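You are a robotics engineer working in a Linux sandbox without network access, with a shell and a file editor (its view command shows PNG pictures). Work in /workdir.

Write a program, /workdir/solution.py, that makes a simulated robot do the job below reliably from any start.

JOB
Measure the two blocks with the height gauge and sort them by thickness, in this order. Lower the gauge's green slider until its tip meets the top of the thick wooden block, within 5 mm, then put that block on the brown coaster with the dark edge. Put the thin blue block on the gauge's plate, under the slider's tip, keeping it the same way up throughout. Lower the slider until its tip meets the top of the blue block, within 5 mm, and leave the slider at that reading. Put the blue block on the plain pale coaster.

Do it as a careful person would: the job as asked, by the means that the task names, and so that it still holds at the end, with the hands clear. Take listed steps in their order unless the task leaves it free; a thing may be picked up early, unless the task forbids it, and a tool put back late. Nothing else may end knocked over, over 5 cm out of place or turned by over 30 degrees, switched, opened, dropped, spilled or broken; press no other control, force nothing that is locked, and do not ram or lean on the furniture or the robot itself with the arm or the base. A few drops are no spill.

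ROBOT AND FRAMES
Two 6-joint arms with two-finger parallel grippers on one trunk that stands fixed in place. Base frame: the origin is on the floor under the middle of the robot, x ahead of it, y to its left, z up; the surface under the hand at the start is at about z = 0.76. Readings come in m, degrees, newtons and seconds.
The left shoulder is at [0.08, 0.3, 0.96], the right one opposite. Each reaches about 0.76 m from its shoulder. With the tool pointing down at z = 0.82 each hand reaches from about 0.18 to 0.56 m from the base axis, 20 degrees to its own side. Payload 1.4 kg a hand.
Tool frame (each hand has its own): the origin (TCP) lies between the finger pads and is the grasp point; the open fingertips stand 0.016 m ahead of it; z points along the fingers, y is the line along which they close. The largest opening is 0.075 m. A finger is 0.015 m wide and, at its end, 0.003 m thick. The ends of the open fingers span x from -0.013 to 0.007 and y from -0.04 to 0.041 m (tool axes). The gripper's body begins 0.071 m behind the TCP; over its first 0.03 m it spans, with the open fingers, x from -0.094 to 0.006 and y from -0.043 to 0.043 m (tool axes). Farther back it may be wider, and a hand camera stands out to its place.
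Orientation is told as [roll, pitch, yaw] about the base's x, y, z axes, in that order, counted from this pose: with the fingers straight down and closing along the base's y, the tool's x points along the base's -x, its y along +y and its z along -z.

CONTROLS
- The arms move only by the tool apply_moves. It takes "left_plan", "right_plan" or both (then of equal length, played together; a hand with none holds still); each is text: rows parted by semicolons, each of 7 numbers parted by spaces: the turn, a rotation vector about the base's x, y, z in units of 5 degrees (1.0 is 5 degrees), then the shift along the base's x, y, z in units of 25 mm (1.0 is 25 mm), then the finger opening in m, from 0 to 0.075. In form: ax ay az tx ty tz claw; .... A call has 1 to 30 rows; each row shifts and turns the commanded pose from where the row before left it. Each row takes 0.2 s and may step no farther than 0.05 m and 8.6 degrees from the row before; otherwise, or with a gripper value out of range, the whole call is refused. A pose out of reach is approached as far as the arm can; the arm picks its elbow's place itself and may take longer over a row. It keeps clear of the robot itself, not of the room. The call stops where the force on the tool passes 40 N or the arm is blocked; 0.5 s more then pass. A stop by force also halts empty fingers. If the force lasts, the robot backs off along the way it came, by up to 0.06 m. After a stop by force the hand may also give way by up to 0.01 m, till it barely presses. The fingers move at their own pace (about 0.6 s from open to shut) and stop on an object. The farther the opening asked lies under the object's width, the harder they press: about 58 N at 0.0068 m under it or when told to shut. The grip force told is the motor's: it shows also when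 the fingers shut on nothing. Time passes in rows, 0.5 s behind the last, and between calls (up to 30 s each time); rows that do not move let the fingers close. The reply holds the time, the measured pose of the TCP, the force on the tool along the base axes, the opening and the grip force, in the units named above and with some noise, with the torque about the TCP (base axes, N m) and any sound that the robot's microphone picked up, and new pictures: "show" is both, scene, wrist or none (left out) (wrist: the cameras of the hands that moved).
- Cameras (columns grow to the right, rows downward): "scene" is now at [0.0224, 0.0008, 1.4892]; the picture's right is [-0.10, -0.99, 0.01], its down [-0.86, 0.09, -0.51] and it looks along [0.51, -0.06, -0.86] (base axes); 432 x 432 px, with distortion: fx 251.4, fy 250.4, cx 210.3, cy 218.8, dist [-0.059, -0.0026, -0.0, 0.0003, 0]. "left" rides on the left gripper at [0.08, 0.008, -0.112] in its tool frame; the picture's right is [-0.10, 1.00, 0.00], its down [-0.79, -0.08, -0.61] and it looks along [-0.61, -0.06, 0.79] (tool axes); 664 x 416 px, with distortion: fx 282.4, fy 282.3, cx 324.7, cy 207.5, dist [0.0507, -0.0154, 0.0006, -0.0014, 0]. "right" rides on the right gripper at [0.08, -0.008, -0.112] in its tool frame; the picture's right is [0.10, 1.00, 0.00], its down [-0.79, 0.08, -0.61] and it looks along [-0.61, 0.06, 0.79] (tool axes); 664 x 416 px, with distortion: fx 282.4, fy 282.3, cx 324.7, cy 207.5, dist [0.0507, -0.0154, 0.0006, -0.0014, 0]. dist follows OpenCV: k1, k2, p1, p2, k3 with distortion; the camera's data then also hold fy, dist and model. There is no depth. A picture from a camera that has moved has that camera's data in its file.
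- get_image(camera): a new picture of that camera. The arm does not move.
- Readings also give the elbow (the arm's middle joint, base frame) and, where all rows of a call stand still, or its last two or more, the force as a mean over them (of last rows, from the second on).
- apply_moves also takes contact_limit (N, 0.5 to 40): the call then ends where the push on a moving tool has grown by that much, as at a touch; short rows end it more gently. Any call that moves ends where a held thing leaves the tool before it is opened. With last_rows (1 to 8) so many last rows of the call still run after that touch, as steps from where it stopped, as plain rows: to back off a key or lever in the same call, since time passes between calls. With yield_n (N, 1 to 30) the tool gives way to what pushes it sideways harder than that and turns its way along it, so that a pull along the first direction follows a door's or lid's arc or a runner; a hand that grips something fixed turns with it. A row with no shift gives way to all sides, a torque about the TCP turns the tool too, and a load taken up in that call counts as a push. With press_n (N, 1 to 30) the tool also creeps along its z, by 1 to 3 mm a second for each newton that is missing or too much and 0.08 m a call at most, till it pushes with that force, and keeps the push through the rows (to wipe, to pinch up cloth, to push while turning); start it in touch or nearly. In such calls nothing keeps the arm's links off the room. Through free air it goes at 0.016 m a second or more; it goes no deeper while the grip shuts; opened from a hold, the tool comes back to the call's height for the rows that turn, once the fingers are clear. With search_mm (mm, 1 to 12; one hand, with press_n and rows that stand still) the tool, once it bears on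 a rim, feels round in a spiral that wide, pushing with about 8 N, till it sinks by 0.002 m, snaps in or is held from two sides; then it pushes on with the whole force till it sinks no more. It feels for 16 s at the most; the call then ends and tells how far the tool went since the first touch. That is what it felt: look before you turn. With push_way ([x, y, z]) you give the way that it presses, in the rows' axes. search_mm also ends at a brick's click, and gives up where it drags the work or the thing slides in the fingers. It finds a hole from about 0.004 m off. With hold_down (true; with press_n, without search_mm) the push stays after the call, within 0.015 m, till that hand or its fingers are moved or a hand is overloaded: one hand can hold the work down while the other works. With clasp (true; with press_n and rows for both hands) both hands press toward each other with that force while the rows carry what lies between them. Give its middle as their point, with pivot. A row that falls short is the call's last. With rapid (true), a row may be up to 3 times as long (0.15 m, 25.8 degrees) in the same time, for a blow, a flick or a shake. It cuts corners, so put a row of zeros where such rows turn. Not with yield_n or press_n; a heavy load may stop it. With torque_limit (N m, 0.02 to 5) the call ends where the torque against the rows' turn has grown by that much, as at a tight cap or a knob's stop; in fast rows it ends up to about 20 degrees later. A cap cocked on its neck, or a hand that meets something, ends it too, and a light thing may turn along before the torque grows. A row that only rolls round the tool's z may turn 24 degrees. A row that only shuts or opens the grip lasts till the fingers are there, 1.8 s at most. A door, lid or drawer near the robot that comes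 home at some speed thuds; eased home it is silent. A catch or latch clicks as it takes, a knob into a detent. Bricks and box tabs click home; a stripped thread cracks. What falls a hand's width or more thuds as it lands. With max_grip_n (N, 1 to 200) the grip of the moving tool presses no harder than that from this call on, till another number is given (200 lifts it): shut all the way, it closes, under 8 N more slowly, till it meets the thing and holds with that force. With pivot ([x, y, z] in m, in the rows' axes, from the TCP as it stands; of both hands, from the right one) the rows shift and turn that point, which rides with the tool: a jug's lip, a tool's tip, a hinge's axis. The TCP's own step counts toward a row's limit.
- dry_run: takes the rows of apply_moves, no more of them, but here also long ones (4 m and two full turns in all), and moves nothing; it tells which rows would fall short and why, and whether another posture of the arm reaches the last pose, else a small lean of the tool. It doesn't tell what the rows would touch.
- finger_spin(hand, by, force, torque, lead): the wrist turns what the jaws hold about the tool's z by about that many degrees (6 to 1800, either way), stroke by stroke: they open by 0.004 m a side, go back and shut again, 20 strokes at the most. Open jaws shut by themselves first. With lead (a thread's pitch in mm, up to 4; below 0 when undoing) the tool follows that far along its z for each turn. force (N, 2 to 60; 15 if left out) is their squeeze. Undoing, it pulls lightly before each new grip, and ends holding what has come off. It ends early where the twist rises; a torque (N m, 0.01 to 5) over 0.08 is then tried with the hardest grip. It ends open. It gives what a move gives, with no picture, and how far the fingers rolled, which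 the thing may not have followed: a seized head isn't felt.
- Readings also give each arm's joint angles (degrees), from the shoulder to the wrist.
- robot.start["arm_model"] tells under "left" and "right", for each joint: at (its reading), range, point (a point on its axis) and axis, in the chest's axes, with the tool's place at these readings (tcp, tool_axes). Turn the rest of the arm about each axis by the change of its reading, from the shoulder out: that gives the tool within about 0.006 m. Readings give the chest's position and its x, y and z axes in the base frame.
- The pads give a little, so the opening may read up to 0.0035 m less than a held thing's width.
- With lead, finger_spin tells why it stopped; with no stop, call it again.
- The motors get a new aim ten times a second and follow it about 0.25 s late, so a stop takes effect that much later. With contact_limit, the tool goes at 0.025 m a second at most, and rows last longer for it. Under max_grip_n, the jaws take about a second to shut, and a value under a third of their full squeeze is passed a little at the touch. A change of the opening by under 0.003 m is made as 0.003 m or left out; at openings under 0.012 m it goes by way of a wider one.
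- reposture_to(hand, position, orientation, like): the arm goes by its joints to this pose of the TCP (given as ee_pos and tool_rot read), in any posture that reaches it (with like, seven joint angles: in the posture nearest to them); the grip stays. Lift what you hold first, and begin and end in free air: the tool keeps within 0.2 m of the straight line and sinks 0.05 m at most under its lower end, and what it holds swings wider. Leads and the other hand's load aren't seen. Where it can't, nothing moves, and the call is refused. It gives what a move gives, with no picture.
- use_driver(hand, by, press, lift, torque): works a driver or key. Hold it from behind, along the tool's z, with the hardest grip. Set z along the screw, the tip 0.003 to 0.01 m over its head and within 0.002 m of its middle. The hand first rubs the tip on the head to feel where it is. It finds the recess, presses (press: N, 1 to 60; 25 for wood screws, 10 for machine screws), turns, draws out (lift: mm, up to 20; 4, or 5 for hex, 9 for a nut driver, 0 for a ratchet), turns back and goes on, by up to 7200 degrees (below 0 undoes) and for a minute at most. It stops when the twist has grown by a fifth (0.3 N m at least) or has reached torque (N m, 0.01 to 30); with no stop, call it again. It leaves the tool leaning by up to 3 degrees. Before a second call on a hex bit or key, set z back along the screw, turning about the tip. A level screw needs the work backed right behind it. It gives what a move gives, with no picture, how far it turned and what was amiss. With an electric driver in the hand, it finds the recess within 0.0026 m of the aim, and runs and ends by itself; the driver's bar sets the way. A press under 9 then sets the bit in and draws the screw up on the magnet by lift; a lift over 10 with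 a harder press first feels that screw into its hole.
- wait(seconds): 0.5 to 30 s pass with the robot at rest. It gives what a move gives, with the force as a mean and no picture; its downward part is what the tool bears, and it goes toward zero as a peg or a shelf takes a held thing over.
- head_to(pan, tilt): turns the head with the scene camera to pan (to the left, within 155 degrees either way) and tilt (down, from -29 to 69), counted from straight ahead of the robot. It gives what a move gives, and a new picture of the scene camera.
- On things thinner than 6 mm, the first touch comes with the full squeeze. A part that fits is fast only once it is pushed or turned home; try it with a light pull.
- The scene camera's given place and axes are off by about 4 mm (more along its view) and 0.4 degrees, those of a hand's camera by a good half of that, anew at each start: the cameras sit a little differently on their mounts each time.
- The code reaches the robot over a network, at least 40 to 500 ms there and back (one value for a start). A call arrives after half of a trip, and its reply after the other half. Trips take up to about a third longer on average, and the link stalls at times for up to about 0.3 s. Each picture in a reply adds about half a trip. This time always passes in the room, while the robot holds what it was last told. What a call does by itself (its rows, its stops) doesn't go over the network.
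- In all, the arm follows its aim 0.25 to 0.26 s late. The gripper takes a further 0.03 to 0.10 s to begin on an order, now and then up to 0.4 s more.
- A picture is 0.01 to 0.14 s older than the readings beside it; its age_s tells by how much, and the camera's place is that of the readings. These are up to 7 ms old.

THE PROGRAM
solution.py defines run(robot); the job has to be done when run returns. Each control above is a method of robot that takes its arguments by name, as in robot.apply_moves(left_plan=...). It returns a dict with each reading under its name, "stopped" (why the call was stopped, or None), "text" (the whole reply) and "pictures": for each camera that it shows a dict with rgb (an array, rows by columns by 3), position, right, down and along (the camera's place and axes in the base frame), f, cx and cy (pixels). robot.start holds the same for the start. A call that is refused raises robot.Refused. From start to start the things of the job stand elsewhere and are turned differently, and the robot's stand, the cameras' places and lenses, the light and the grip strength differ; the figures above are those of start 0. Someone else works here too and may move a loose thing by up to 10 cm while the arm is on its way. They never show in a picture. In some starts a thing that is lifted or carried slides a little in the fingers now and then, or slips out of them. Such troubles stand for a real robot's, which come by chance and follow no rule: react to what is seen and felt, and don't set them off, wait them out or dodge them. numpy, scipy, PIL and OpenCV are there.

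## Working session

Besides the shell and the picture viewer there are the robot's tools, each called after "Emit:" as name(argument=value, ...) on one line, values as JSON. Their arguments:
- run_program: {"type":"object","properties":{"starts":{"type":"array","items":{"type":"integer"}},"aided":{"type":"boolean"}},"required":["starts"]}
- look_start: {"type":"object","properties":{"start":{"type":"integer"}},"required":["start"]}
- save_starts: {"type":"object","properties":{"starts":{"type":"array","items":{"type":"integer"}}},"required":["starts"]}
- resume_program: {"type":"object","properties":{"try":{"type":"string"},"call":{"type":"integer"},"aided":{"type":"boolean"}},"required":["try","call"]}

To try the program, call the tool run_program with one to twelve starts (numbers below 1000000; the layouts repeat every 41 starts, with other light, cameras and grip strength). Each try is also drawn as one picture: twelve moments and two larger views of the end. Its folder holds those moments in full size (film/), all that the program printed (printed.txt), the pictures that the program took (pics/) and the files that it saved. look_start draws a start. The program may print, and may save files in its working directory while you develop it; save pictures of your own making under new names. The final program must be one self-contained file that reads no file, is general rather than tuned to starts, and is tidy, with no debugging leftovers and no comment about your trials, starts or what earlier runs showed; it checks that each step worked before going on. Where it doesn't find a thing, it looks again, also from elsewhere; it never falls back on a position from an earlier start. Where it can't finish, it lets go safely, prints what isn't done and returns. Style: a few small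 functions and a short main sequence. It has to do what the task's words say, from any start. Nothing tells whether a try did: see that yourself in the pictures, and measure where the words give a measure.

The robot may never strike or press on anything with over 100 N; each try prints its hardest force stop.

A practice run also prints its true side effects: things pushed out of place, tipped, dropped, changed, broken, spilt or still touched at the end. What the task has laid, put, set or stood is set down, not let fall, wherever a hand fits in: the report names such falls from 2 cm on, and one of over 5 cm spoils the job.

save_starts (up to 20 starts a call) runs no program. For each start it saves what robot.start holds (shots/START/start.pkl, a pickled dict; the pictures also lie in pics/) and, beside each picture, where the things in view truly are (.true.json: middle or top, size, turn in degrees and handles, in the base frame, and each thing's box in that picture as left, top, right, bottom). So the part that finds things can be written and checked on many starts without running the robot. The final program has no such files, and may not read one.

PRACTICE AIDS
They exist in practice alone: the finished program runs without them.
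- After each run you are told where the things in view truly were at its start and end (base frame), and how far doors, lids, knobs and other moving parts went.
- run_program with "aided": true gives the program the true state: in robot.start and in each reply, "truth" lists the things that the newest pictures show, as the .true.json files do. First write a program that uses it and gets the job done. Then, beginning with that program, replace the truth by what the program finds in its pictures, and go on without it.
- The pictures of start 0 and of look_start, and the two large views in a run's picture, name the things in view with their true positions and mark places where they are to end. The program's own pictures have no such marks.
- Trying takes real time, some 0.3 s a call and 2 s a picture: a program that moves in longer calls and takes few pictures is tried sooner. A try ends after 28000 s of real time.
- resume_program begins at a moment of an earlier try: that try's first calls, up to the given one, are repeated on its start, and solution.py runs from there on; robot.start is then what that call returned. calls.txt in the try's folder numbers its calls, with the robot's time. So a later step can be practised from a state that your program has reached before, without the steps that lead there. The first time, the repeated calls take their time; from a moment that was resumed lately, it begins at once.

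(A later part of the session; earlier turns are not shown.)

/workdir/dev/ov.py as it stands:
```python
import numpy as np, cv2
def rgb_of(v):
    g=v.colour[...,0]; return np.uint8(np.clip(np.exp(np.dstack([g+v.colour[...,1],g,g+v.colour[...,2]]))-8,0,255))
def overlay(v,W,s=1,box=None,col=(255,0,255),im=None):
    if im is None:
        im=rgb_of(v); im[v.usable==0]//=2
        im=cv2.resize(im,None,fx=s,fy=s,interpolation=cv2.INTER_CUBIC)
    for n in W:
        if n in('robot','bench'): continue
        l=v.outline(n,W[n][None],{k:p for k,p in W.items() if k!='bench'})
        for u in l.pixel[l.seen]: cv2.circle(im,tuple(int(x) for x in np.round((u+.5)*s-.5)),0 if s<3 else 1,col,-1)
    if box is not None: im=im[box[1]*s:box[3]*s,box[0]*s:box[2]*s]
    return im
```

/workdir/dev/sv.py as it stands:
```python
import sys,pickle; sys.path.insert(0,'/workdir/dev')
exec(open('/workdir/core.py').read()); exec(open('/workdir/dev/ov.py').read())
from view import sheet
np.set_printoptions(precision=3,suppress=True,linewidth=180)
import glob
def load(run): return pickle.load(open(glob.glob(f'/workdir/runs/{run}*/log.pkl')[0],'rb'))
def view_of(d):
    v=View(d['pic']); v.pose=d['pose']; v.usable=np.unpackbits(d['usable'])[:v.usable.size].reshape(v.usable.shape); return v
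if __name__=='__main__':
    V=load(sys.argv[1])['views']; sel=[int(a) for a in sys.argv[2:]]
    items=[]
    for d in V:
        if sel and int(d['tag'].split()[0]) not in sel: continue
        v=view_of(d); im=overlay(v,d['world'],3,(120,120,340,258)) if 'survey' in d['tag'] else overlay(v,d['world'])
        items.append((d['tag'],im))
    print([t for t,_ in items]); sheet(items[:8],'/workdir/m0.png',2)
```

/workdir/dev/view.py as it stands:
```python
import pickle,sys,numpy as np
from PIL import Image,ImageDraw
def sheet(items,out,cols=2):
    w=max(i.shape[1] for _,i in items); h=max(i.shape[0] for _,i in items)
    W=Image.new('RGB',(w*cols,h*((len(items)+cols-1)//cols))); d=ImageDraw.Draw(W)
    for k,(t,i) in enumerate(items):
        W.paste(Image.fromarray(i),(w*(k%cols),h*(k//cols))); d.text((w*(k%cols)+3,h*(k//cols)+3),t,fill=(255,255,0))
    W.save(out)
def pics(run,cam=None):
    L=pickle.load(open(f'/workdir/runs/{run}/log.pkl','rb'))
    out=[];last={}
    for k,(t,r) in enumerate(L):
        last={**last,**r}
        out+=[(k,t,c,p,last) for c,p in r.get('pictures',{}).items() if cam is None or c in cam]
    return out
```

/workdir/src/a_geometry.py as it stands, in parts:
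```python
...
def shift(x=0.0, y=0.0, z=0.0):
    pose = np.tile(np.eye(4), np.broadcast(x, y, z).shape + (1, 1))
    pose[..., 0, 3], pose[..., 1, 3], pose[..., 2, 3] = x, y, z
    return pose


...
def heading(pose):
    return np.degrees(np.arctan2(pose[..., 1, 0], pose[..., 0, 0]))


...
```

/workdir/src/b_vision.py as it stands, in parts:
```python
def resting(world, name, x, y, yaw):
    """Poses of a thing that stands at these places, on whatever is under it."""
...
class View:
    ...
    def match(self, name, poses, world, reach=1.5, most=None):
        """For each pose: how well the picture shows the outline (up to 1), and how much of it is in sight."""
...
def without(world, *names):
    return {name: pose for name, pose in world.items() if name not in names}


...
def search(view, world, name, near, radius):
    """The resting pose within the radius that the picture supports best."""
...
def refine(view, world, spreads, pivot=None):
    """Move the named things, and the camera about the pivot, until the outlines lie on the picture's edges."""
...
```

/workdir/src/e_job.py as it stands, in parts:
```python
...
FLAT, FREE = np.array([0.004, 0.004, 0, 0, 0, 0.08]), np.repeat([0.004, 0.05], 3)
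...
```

View /workdir/m0.png

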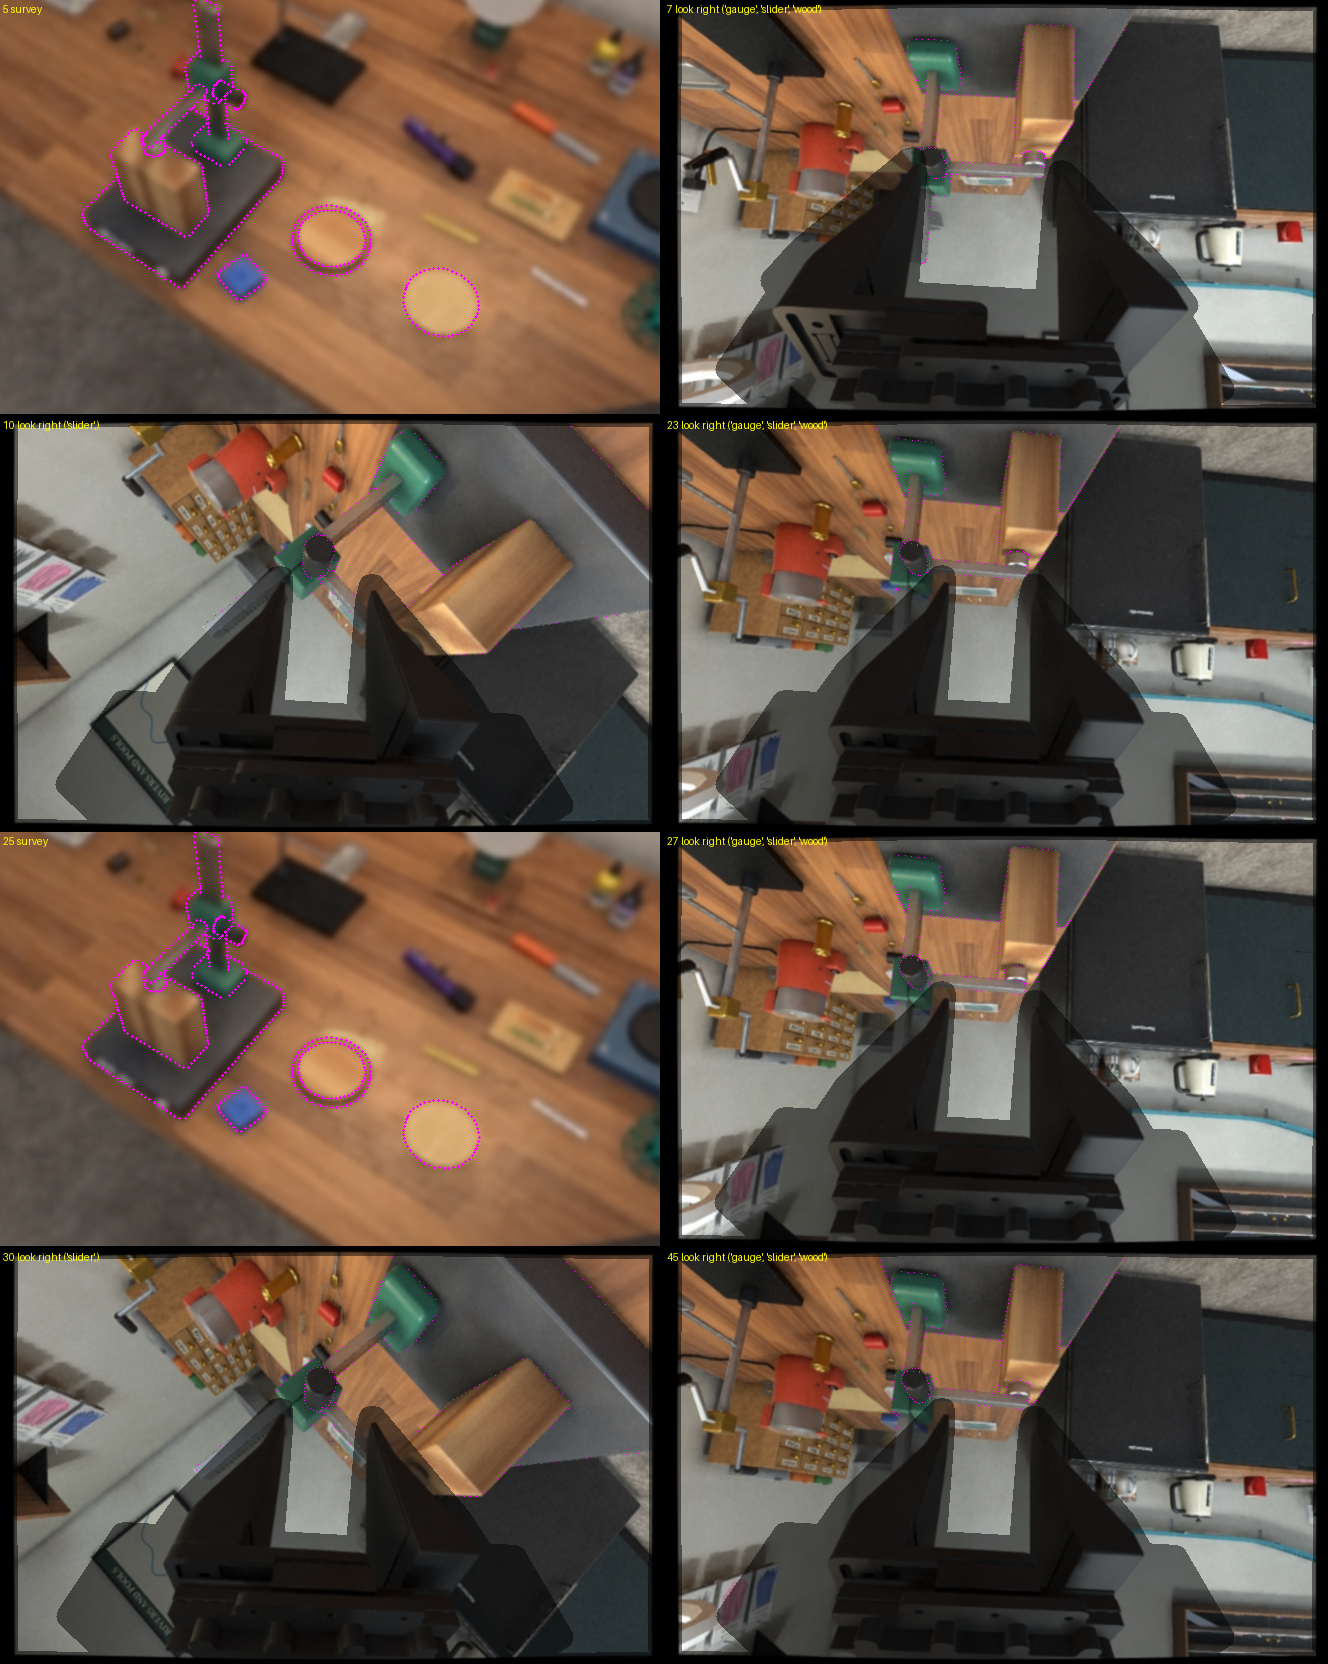

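```bash
cd /workdir; cat > t8.py <<'E'
import sys; sys.path.insert(0,'/workdir/dev')
from sv import *
V={int(d['tag'].split()[0]):d for d in load('007')['views']}
d=V[77]; v=view_of(d); W=dict(d['world']); W['wood']=V[66]['world']['brown']@shift(z=.01); W['wood']=resting(without(W,'wood'),'wood',.474,-.165,-151.)
print(v.match('wood',W['wood'][None],W)); 
for k in range(3):
    W2=dict(W); W2['wood']=search(v,W,'wood',W['wood'],.12); refine(v,W2,{'wood':FLAT}); print(W2['wood'][:3,3],heading(W2['wood']),v.match('wood',W2['wood'][None],W2),v.match('brown',W2['brown'][None],W2))
sheet([('a',overlay(v,{},6,(180,160,290,229))),('b',overlay(v,W2,6,(180,160,290,229))),('full',overlay(v,d['world'])),('66',overlay(view_of(V[66]),V[66]['world']))],'m0.png')
E
python t8.py
```

```text
(array([0.546]), array([1.]))
[ 0.461 -0.161  0.77 ] -159.60713684280688 (array([0.562]), array([1.])) (array([0.69]), array([0.46]))
[ 0.471 -0.087  0.76 ] 140.6272680479161 (array([0.574]), array([0.886])) (array([0.44]), array([0.94]))
[ 0.456 -0.159  0.77 ] -160.80190602802978 (array([0.589]), array([1.])) (array([0.648]), array([0.39]))
```

View /workdir/m0.png

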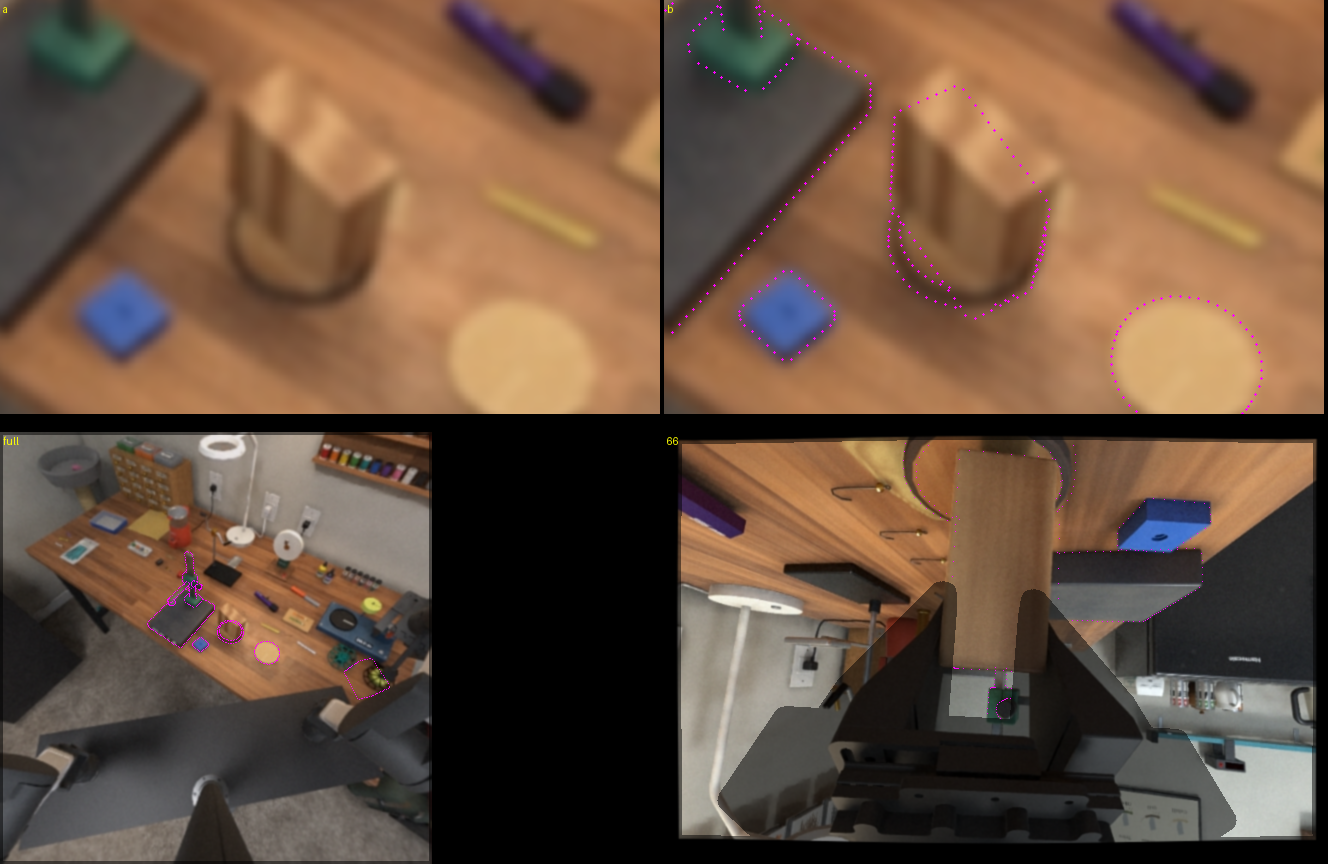

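```bash
cd /workdir; ls; ls runs; wc -l src/*; cat src/a_geometry.py src/b_vision.py
```

```text
build.sh
core.py
dev
k0.py
m0.png
m1.png
m2.png
m3.png
pics
runs
shots
solution.py
src
start0
t1.py
t2.py
t3.py
t4.py
t5.py
t6.py
t7.py
t8.py
tab.py
z.png
003_start40
004_start6
005_start9
006_start6
007_start6
  154 src/a_geometry.py
  178 src/b_vision.py
  239 src/c_plan.py
   89 src/d_arm.py
  249 src/e_job.py
   65 src/z_dev.py
  974 total
"""Measure two blocks with a height gauge and sort them onto their coasters.

The things are known by shape and colour only; their places come from the pictures.
Poses are 4 x 4 matrices in the base frame, lengths are in m.
"""
from collections import namedtuple

import cv2
import numpy as np
from scipy.ndimage import map_coordinates
from scipy.spatial.transform import Rotation

rng = np.random.default_rng(0)
inv = np.linalg.inv
norm = np.linalg.norm


class Trouble(Exception):
    """A step did not go as planned; the robot may let go, look again and retry."""


# ---------------------------------------------------------------- geometry

def shift(x=0.0, y=0.0, z=0.0):
    pose = np.tile(np.eye(4), np.broadcast(x, y, z).shape + (1, 1))
    pose[..., 0, 3], pose[..., 1, 3], pose[..., 2, 3] = x, y, z
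    return pose


def spin(vectors):
    """Poses that turn by rotation vectors (radians)."""
    pose = shift(np.zeros(np.shape(vectors)[:-1]))
    matrices = Rotation.from_rotvec(np.reshape(vectors, (-1, 3))).as_matrix()
    pose[..., :3, :3] = matrices.reshape(pose[..., :3, :3].shape)
    return pose


def turn(axis, degrees):
    return spin(np.radians(degrees)[..., None] * np.eye(3)["xyz".index(axis)])


def nudged(pose, step):
    """The pose shifted by step[:3] and turned about its own origin by step[3:], in base axes."""
    result = spin(step[..., 3:]) @ pose
    result[..., :3, 3] = pose[..., :3, 3] + step[..., :3]
    return result


def difference(a, b):
    """The step that nudges pose a into pose b."""
    turned = b[..., :3, :3] @ np.swapaxes(a[..., :3, :3], -1, -2)
    vectors = Rotation.from_matrix(turned.reshape(-1, 3, 3)).as_rotvec()
    return np.concatenate([b[..., :3, 3] - a[..., :3, 3], vectors.reshape(turned.shape[:-1])], -1)


def transform(pose, points):
    return points @ np.swapaxes(pose[..., :3, :3], -1, -2) + pose[..., None, :3, 3]


def heading(pose):
    return np.degrees(np.arctan2(pose[..., 1, 0], pose[..., 0, 0]))


def apart(a, b):
    return norm(a[..., :2, 3] - b[..., :2, 3], axis=-1)


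def grid(*axes):
    return [values.ravel() for values in np.meshgrid(*axes, indexing="ij")]


def anneal(cost, start, spread, count, rounds):
    """Random search: keep the best tenth and scatter round it, closer each round."""
    best = np.atleast_2d(start)
    for k in range(rounds):
        scatter = rng.normal(size=(count, len(spread))) * spread * 0.6 ** k
        tried = np.vstack([best, best[rng.integers(len(best), size=count)] + scatter])
        best = tried[np.argsort(cost(tried, k))[:max(count // 25, 3)]]
    return best[0]


# ---------------------------------------------------------------- the things

# The step in (brightness, red, blue) from outside an outline to inside it, and a weight for any step.
GREEN, BLUE, GREY = (0, -2.5, 0, 0), (0, -1.2, 1.2, 0), (0, -1.5, 1.5, 1)
DARK, LIGHT, PALE = (-4, 0, 0, 0), (4, 0, 0, 0), (3, -4, 0, 0)
WOOD, ANY = (0, 1.5, -1.5, 2.5), (0, 0, 0, 3)


class Part:
    """A box, or a cylinder round the given axis, in the frame of its thing."""

    def __init__(self, x, y, z, tone=ANY, axis=None, bevel=0.0):
        self.centre, self.half = np.mean([x, y, z], 1), np.ptp([x, y, z], axis=1) / 2
        self.tone, self.axis, self.bevel = tone, axis, bevel

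    def distance(self, points):
        offsets = [np.abs(points[..., k] - self.centre[k]) for k in range(3)]
        if self.axis is not None:
            offsets[self.axis - 1] = np.hypot(offsets[self.axis - 1], offsets[self.axis - 2])
        x, y, z = (offset - half for offset, half in zip(offsets, self.half))
        return np.maximum(np.maximum(x, y), z)

    def hides(self, eye, points):
        rays = eye - points + 1e-9
        ends = [(self.centre + side * (self.half - 0.0015 - self.bevel / 2) - points) / rays for side in (-1, 1)]
        enter, leave = np.minimum(*ends).max(-1), np.maximum(*ends).min(-1)
        return (enter < leave) & (leave > 0) & (enter < 1)

    def edges(self):
        """Rows of: a point on an edge, the normals of its two faces, the tone, the bevel."""
        sides = 4 if self.axis is None else 24
        order = np.roll([0, 1, 2], 0 if self.axis is None else self.axis + 1)
        ring = lambda k, z=0: np.array([np.cos(2 * np.pi * k / sides), np.sin(2 * np.pi * k / sides), z])[order]
        size = (self.half - self.bevel) * np.array([*[1 / np.cos(np.pi / sides)] * 2, 1])[order]
        up, rows = np.array([0, 0, 1.0])[order], []
        for k in range(sides):
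            lines = [(ring(k - 0.5, z), ring(k + 0.5, z), z * up) for z in (-1, 1)]
            for a, b, normal in lines + [(ring(k + 0.5, -1), ring(k + 0.5, 1), ring(k + 1))]:
                count = int(np.ceil(norm((b - a) * size) / 0.007))
                rows += [[*(self.centre + (a + (b - a) * (i + 0.5) / count) * size), *ring(k), *normal,
                          *self.tone, self.bevel] for i in range(count)]
        return np.array(rows)


def disc(radius, z, tone=ANY):
    return Part((-radius, radius), (-radius, radius), z, tone, axis=2)


BENCH, PLATE = 0.76, 0.035
HEIGHT = {"wood": 0.095, "blue": 0.016, "brown": 0.010, "pale": 0.008}
WIDTH = {"wood": 0.045, "blue": 0.042, "slider": 0.020}
RADIUS = {"brown": 0.050, "pale": 0.045}
SYMMETRY = {"gauge": 360, "wood": 180, "blue": 90, "brown": 1, "pale": 1}
# The gauge's origin is under its tip and x points to the column; the slider's origin is the tip.
SHAPES = {
    "gauge": [Part((-0.075, 0.145), (-0.08, 0.08), (0, PLATE), GREY, bevel=0.002),
              Part((0.085, 0.135), (-0.029, 0.029), (PLATE, 0.06), GREEN, bevel=0.006),
              Part((0.1055, 0.1155), (-0.012, 0.012), (0.055, 0.26))],
    "slider": [Part((0.088, 0.1205), (-0.0215, 0.0215), (0.0055, 0.0455), GREEN, bevel=0.002),
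               Part((0.085, 0.105), (-0.052, -0.02), (0.0155, 0.0355), axis=1),
               Part((-0.01, 0.09), (-0.006, 0.006), (0.0135, 0.0235)),
               disc(0.012, (0, 0.0135))],
    "blue": [Part((-0.021, 0.021), (-0.021, 0.021), (0, HEIGHT["blue"]), BLUE, bevel=0.0005)],
    "wood": [Part((-0.05, 0.05), (-0.0225, 0.0225), (0, HEIGHT["wood"]), WOOD, bevel=0.001)],
    "brown": [disc(RADIUS["brown"], (0, HEIGHT["brown"]), DARK), disc(0.043, (HEIGHT["brown"],) * 2, LIGHT)],
    "pale": [disc(RADIUS["pale"], (0, HEIGHT["pale"]), PALE)],
    "robot": [Part((-0.08, 0.16), (-0.41, 0.41), (0.6, 0.895)),
              Part((0, 0.12), (-0.36, -0.24), (0.89, 1.0)), Part((0, 0.12), (0.24, 0.36), (0.89, 1.0))],
}
EDGES = {name: np.vstack([part.edges() for part in parts]) for name, parts in SHAPES.items()}
# In the gauge's frame: the bench, and room for the low and the tall things at its back.
SHAPES["bench"] = [Part((-2, 2), (-2, 2), (-1, 0)), Part((0.19, 2), (-2, 2), (-1, 0.005)),
                   Part((0.26, 2), (-2, 2), (-1, 0.2))]


def resting(world, name, x, y, yaw):
    """Poses of a thing that stands at these places, on whatever is under it."""
    poses = shift(x, y, BENCH) @ turn("z", yaw)
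    if name in ("wood", "blue"):
        for coaster in set(RADIUS) & set(world):
            poses[..., 2, 3] += HEIGHT[coaster] * (apart(poses, world[coaster]) < RADIUS[coaster])
        local = (inv(world["gauge"]) @ poses)[..., :3, 3]
        poses[..., 2, 3] += PLATE * (SHAPES["gauge"][0].distance(local + [0, 0, 0.001]) < 0)
    return poses


# ---------------------------------------------------------------- seeing

Outline = namedtuple("Outline", "index pixel normal tone point slope seen")
# A point of each thing, the weights of (red, blue) there and the least sum that its colour gives.
HUES = {"gauge": ((0.11, 0, 0.055), (-1, -0.3), 0.13), "blue": ((0, 0, 0.012), (-1, 1), 0.12),
        "wood": ((0, 0, 0.05), (1, -1), 0.3), "brown": ((0, 0, 0.01), (1, -1), 0.25),
        "pale": ((0, 0, 0.008), (1, -1), 0.2)}


class View:
    """A picture freed of distortion, as logarithms of brightness, red to green and blue to green."""

    def __init__(self, picture):
        self.f, self.centre = picture["f"], np.array([picture["cx"], picture["cy"]]) - 0.5
        lens = lambda fy: np.array([[self.f, 0, self.centre[0]], [0, fy, self.centre[1]], [0, 0, 1]])
        flat = lambda image: cv2.undistort(image, lens(picture.get("fy", self.f)),
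                                           np.array(picture.get("dist", [0] * 5), float), None, lens(self.f))
        red, green, blue = cv2.split(np.log(cv2.GaussianBlur(flat(np.float32(picture["rgb"])), (0, 0), 0.7) + 8))
        self.colour = np.dstack([green, red - green, blue - green])
        self.usable = cv2.erode(np.uint8(flat(np.ones_like(green)) > 0.99), np.ones((7, 7)), borderValue=0)
        self.pose = shift(*picture["position"])
        self.pose[:3, :3] = Rotation.from_matrix(np.c_[picture["right"], picture["down"], picture["along"]]).as_matrix()

    def pixels(self, points):
        """Where points of the camera's frame show."""
        return points[..., :2] / np.maximum(points[..., 2:], 1e-3) * self.f + self.centre

    def at(self, image, pixels):
        column, row = np.moveaxis(np.clip(np.rint(pixels), 0, np.array(image.shape[1::-1]) - 1).astype(int), -1, 0)
        return image[row, column]

    def blank(self, points):
        """Leave out the patch that a convex body covers."""
        hull = cv2.convexHull(np.int32(self.pixels(transform(inv(self.pose), points))))
        cv2.fillConvexPoly(self.usable, hull, 0)
        cv2.polylines(self.usable, [hull], True, 0, 20)

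    def outline(self, name, poses, world, most=None):
        """Points on the silhouette that a thing has at each of the poses, behind the things of the world."""
        edges = EDGES[name][::1 + len(EDGES[name]) // most] if most else EDGES[name]
        local = inv(self.pose) @ poses
        eyes = inv(local)[:, :3, 3]
        first, second = (eyes @ n.T > (n * edges[:, :3]).sum(1) for n in (edges[:, 3:6], edges[:, 6:9]))
        index, k = np.nonzero(first != second)
        along = np.cross(edges[:, 3:6], edges[:, 6:9])
        out = np.cross(along[k], eyes[index] - edges[k, :3]) * np.where(first[index, k], 1, -1)[:, None]
        out /= norm(out, axis=1, keepdims=True)
        axes = local[index, :3, :3]
        point = np.einsum("nij,nj->ni", axes, edges[k, :3] + out * edges[k, 13:]) + local[index, :3, 3]
        out = np.einsum("nij,nj->ni", axes, out)
        out /= norm(out[:, :2], axis=1, keepdims=True)
        pixel = self.pixels(point)
        seen = (point[:, 2] > 0.03) & (self.at(self.usable, pixel) > 0)
        slope = out @ self.pose[:3, :3].T * self.f / point[:, 2:]
        point = transform(self.pose, point)
        for other, pose in world.items():
            eye, points = (inv(pose) @ self.pose)[:3, 3], transform(inv(pose), point)
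            for part in SHAPES[other]:
                if part.axis is None:
                    seen &= ~part.hides(eye, points)
        return Outline(index, pixel, out[:, :2], edges[k, 9:13], point, slope, seen)

    def match(self, name, poses, world, reach=1.5, most=None):
        """For each pose: how well the picture shows the outline (up to 1), and how much of it is in sight."""
        line = self.outline(name, poses, world, most)
        inside, outside = (self.at(self.colour, line.pixel + side * reach * line.normal) for side in (-1, 1))
        total = lambda weights: np.bincount(line.index, weights, len(poses))
        share = total(line.seen) / np.maximum(total(None), 1)
        agreed = np.tanh(contrast(inside - outside, line.tone)).clip(-0.5) * line.seen
        if name in ("wood", "pale"):
            agreed *= coloured(name, inside)
        return total(agreed) / (0.8 * total(line.seen) + 0.2 * total(None) + 1e-6), share

    def offsets(self, line, span):
        """How far along its normal each outline point is from the picture's edge, and how clear that edge is."""
        steps = np.arange(-span - 1, span + 1.1, 0.5)
        where = line.pixel[:, None] + steps[:, None] * line.normal[:, None]
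        colours = np.stack([map_coordinates(layer, [where[..., 1], where[..., 0]], order=1, mode="nearest")
                            for layer in cv2.split(self.colour)], -1)
        steps, strength = steps[2:-2], contrast(colours[:, :-4] - colours[:, 4:], line.tone[:, None])
        best = (strength * np.exp(-0.5 * (steps / span) ** 2)).argmax(1)
        clear = np.clip(2 * strength[np.arange(len(best)), best] - 0.3, 0, 1)
        return steps[best], clear * line.seen * self.at(self.usable, where).min(1)


def contrast(step, tone):
    return (step * tone[..., :3]).sum(-1) + norm(step, axis=-1) * tone[..., 3]


def without(world, *names):
    return {name: pose for name, pose in world.items() if name not in names}


def coloured(name, colours):
    return colours[..., 1:] @ HUES[name][1] > HUES[name][2]


def guesses(view, name, near, radius):
    """Random places (x, y, yaw) of a thing at which it would cover a pixel of its colour."""
    pixels = np.argwhere(coloured(name, view.colour) & (view.usable > 0))[:, ::-1]
    pixels = pixels[rng.integers(max(len(pixels), 1), size=100000 * (len(pixels) > 0))]
    rays = np.c_[(pixels - view.centre) / view.f, np.ones(len(pixels))] @ view.pose[:3, :3].T
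    (ahead, _, height), yaw = HUES[name][0], rng.uniform(-np.pi, np.pi, len(rays))
    height = BENCH + height + PLATE * (name in WIDTH) * rng.integers(2, size=len(rays))
    ranges = (height - view.pose[2, 3]) / rays[:, 2]
    spots = view.pose[:2, 3] + rays[:, :2] * ranges[:, None] - ahead * np.c_[np.cos(yaw), np.sin(yaw)]
    return np.c_[spots, np.degrees(yaw)][(ranges > 0) & (norm(spots - near[:2, 3], axis=1) < radius)][:12000]


def impossible(world, name, poses):
    """Whether a thing would be inside another one, or among those at the back of the bench."""
    taken = [part.distance((inv(world[other]) @ poses @ shift(z=0.004))[:, :3, 3]) < -0.002
             for other in world for part in SHAPES[other]]
    if name in RADIUS:
        taken += [apart(poses, world[other]) < 0.08 for other in RADIUS if other in world]
    return np.any(taken, 0)


def search(view, world, name, near, radius):
    """The resting pose within the radius that the picture supports best."""
    others = without(world, name, "slider" if name == "gauge" else name)
    places = np.vstack([guesses(view, name, near, radius), [*near[:2, 3], heading(near)]])
    pixel_size = norm(view.pose[:3, 3] - near[:3, 3]) / view.f

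    def cost(places, level):
        poses = resting(others, name, *places.T)
        reach = max(1.5, 0.003 / pixel_size * 0.6 ** (level + 1))
        return impossible(others, name, poses) - view.match(name, poses, others if level >= 0 else {}, reach, 150)[0]

    best = anneal(cost, places[np.argsort(cost(places, -1))[:100]], np.array([0.004, 0.004, 8]), 500, 5)
    period = SYMMETRY[name]
    return resting(others, name, *best[:2], heading(near) + (best[2] - heading(near) + period / 2) % period - period / 2)


def align(view, world, names, pivot, spread):
    """The step about the pivot that brings the outlines of the named things onto the picture."""
    def cost(steps, level):
        moves, reach = nudged(pivot, steps) @ inv(pivot), max(7 * 0.6 ** level, 1.5)
        matches = (view.match(name, moves @ world[name], {}, reach, 250) for name in names)
        return 0.01 * ((steps / (spread + 1e-9)) ** 2).sum(1) - sum(score * np.sqrt(share) for score, share in matches)

    return anneal(cost, np.zeros(6), spread, 600, 6)


def refine(view, world, spreads, pivot=None):
    """Move the named things, and the camera about the pivot, until the outlines lie on the picture's edges."""
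    names = list(spreads)
    spread, moved = np.concatenate([spreads[name] for name in names]), np.zeros(6 * len(names))
    for span in (6, 5, 4, 3, 2, 2):
        stiffness, pull = np.eye(len(spread)), -moved
        for thing in set(names) & set(world):
            line = view.outline(thing, world[thing][None], world)
            offset, weight = view.offsets(line, span)
            weight *= 0.3 / (1 + (3 * offset / span) ** 2)
            lever = lambda pose: np.c_[line.slope, np.cross(line.point - pose[:3, 3], line.slope)]
            slopes = np.hstack([-lever(pivot) if name == "camera" else lever(world[name]) * (name == thing)
                                for name in names]) * spread
            stiffness, pull = stiffness + slopes.T @ (slopes * weight[:, None]), pull + slopes.T @ (weight * offset)
        change = np.linalg.solve(stiffness, pull)
        moved += change
        for name, step in zip(names, (change * spread).reshape(-1, 6)):
            if name == "camera":
                view.pose, pivot = nudged(pivot, step) @ inv(pivot) @ view.pose, nudged(pivot, step)
            else:
                world[name] = nudged(world[name], step)
```

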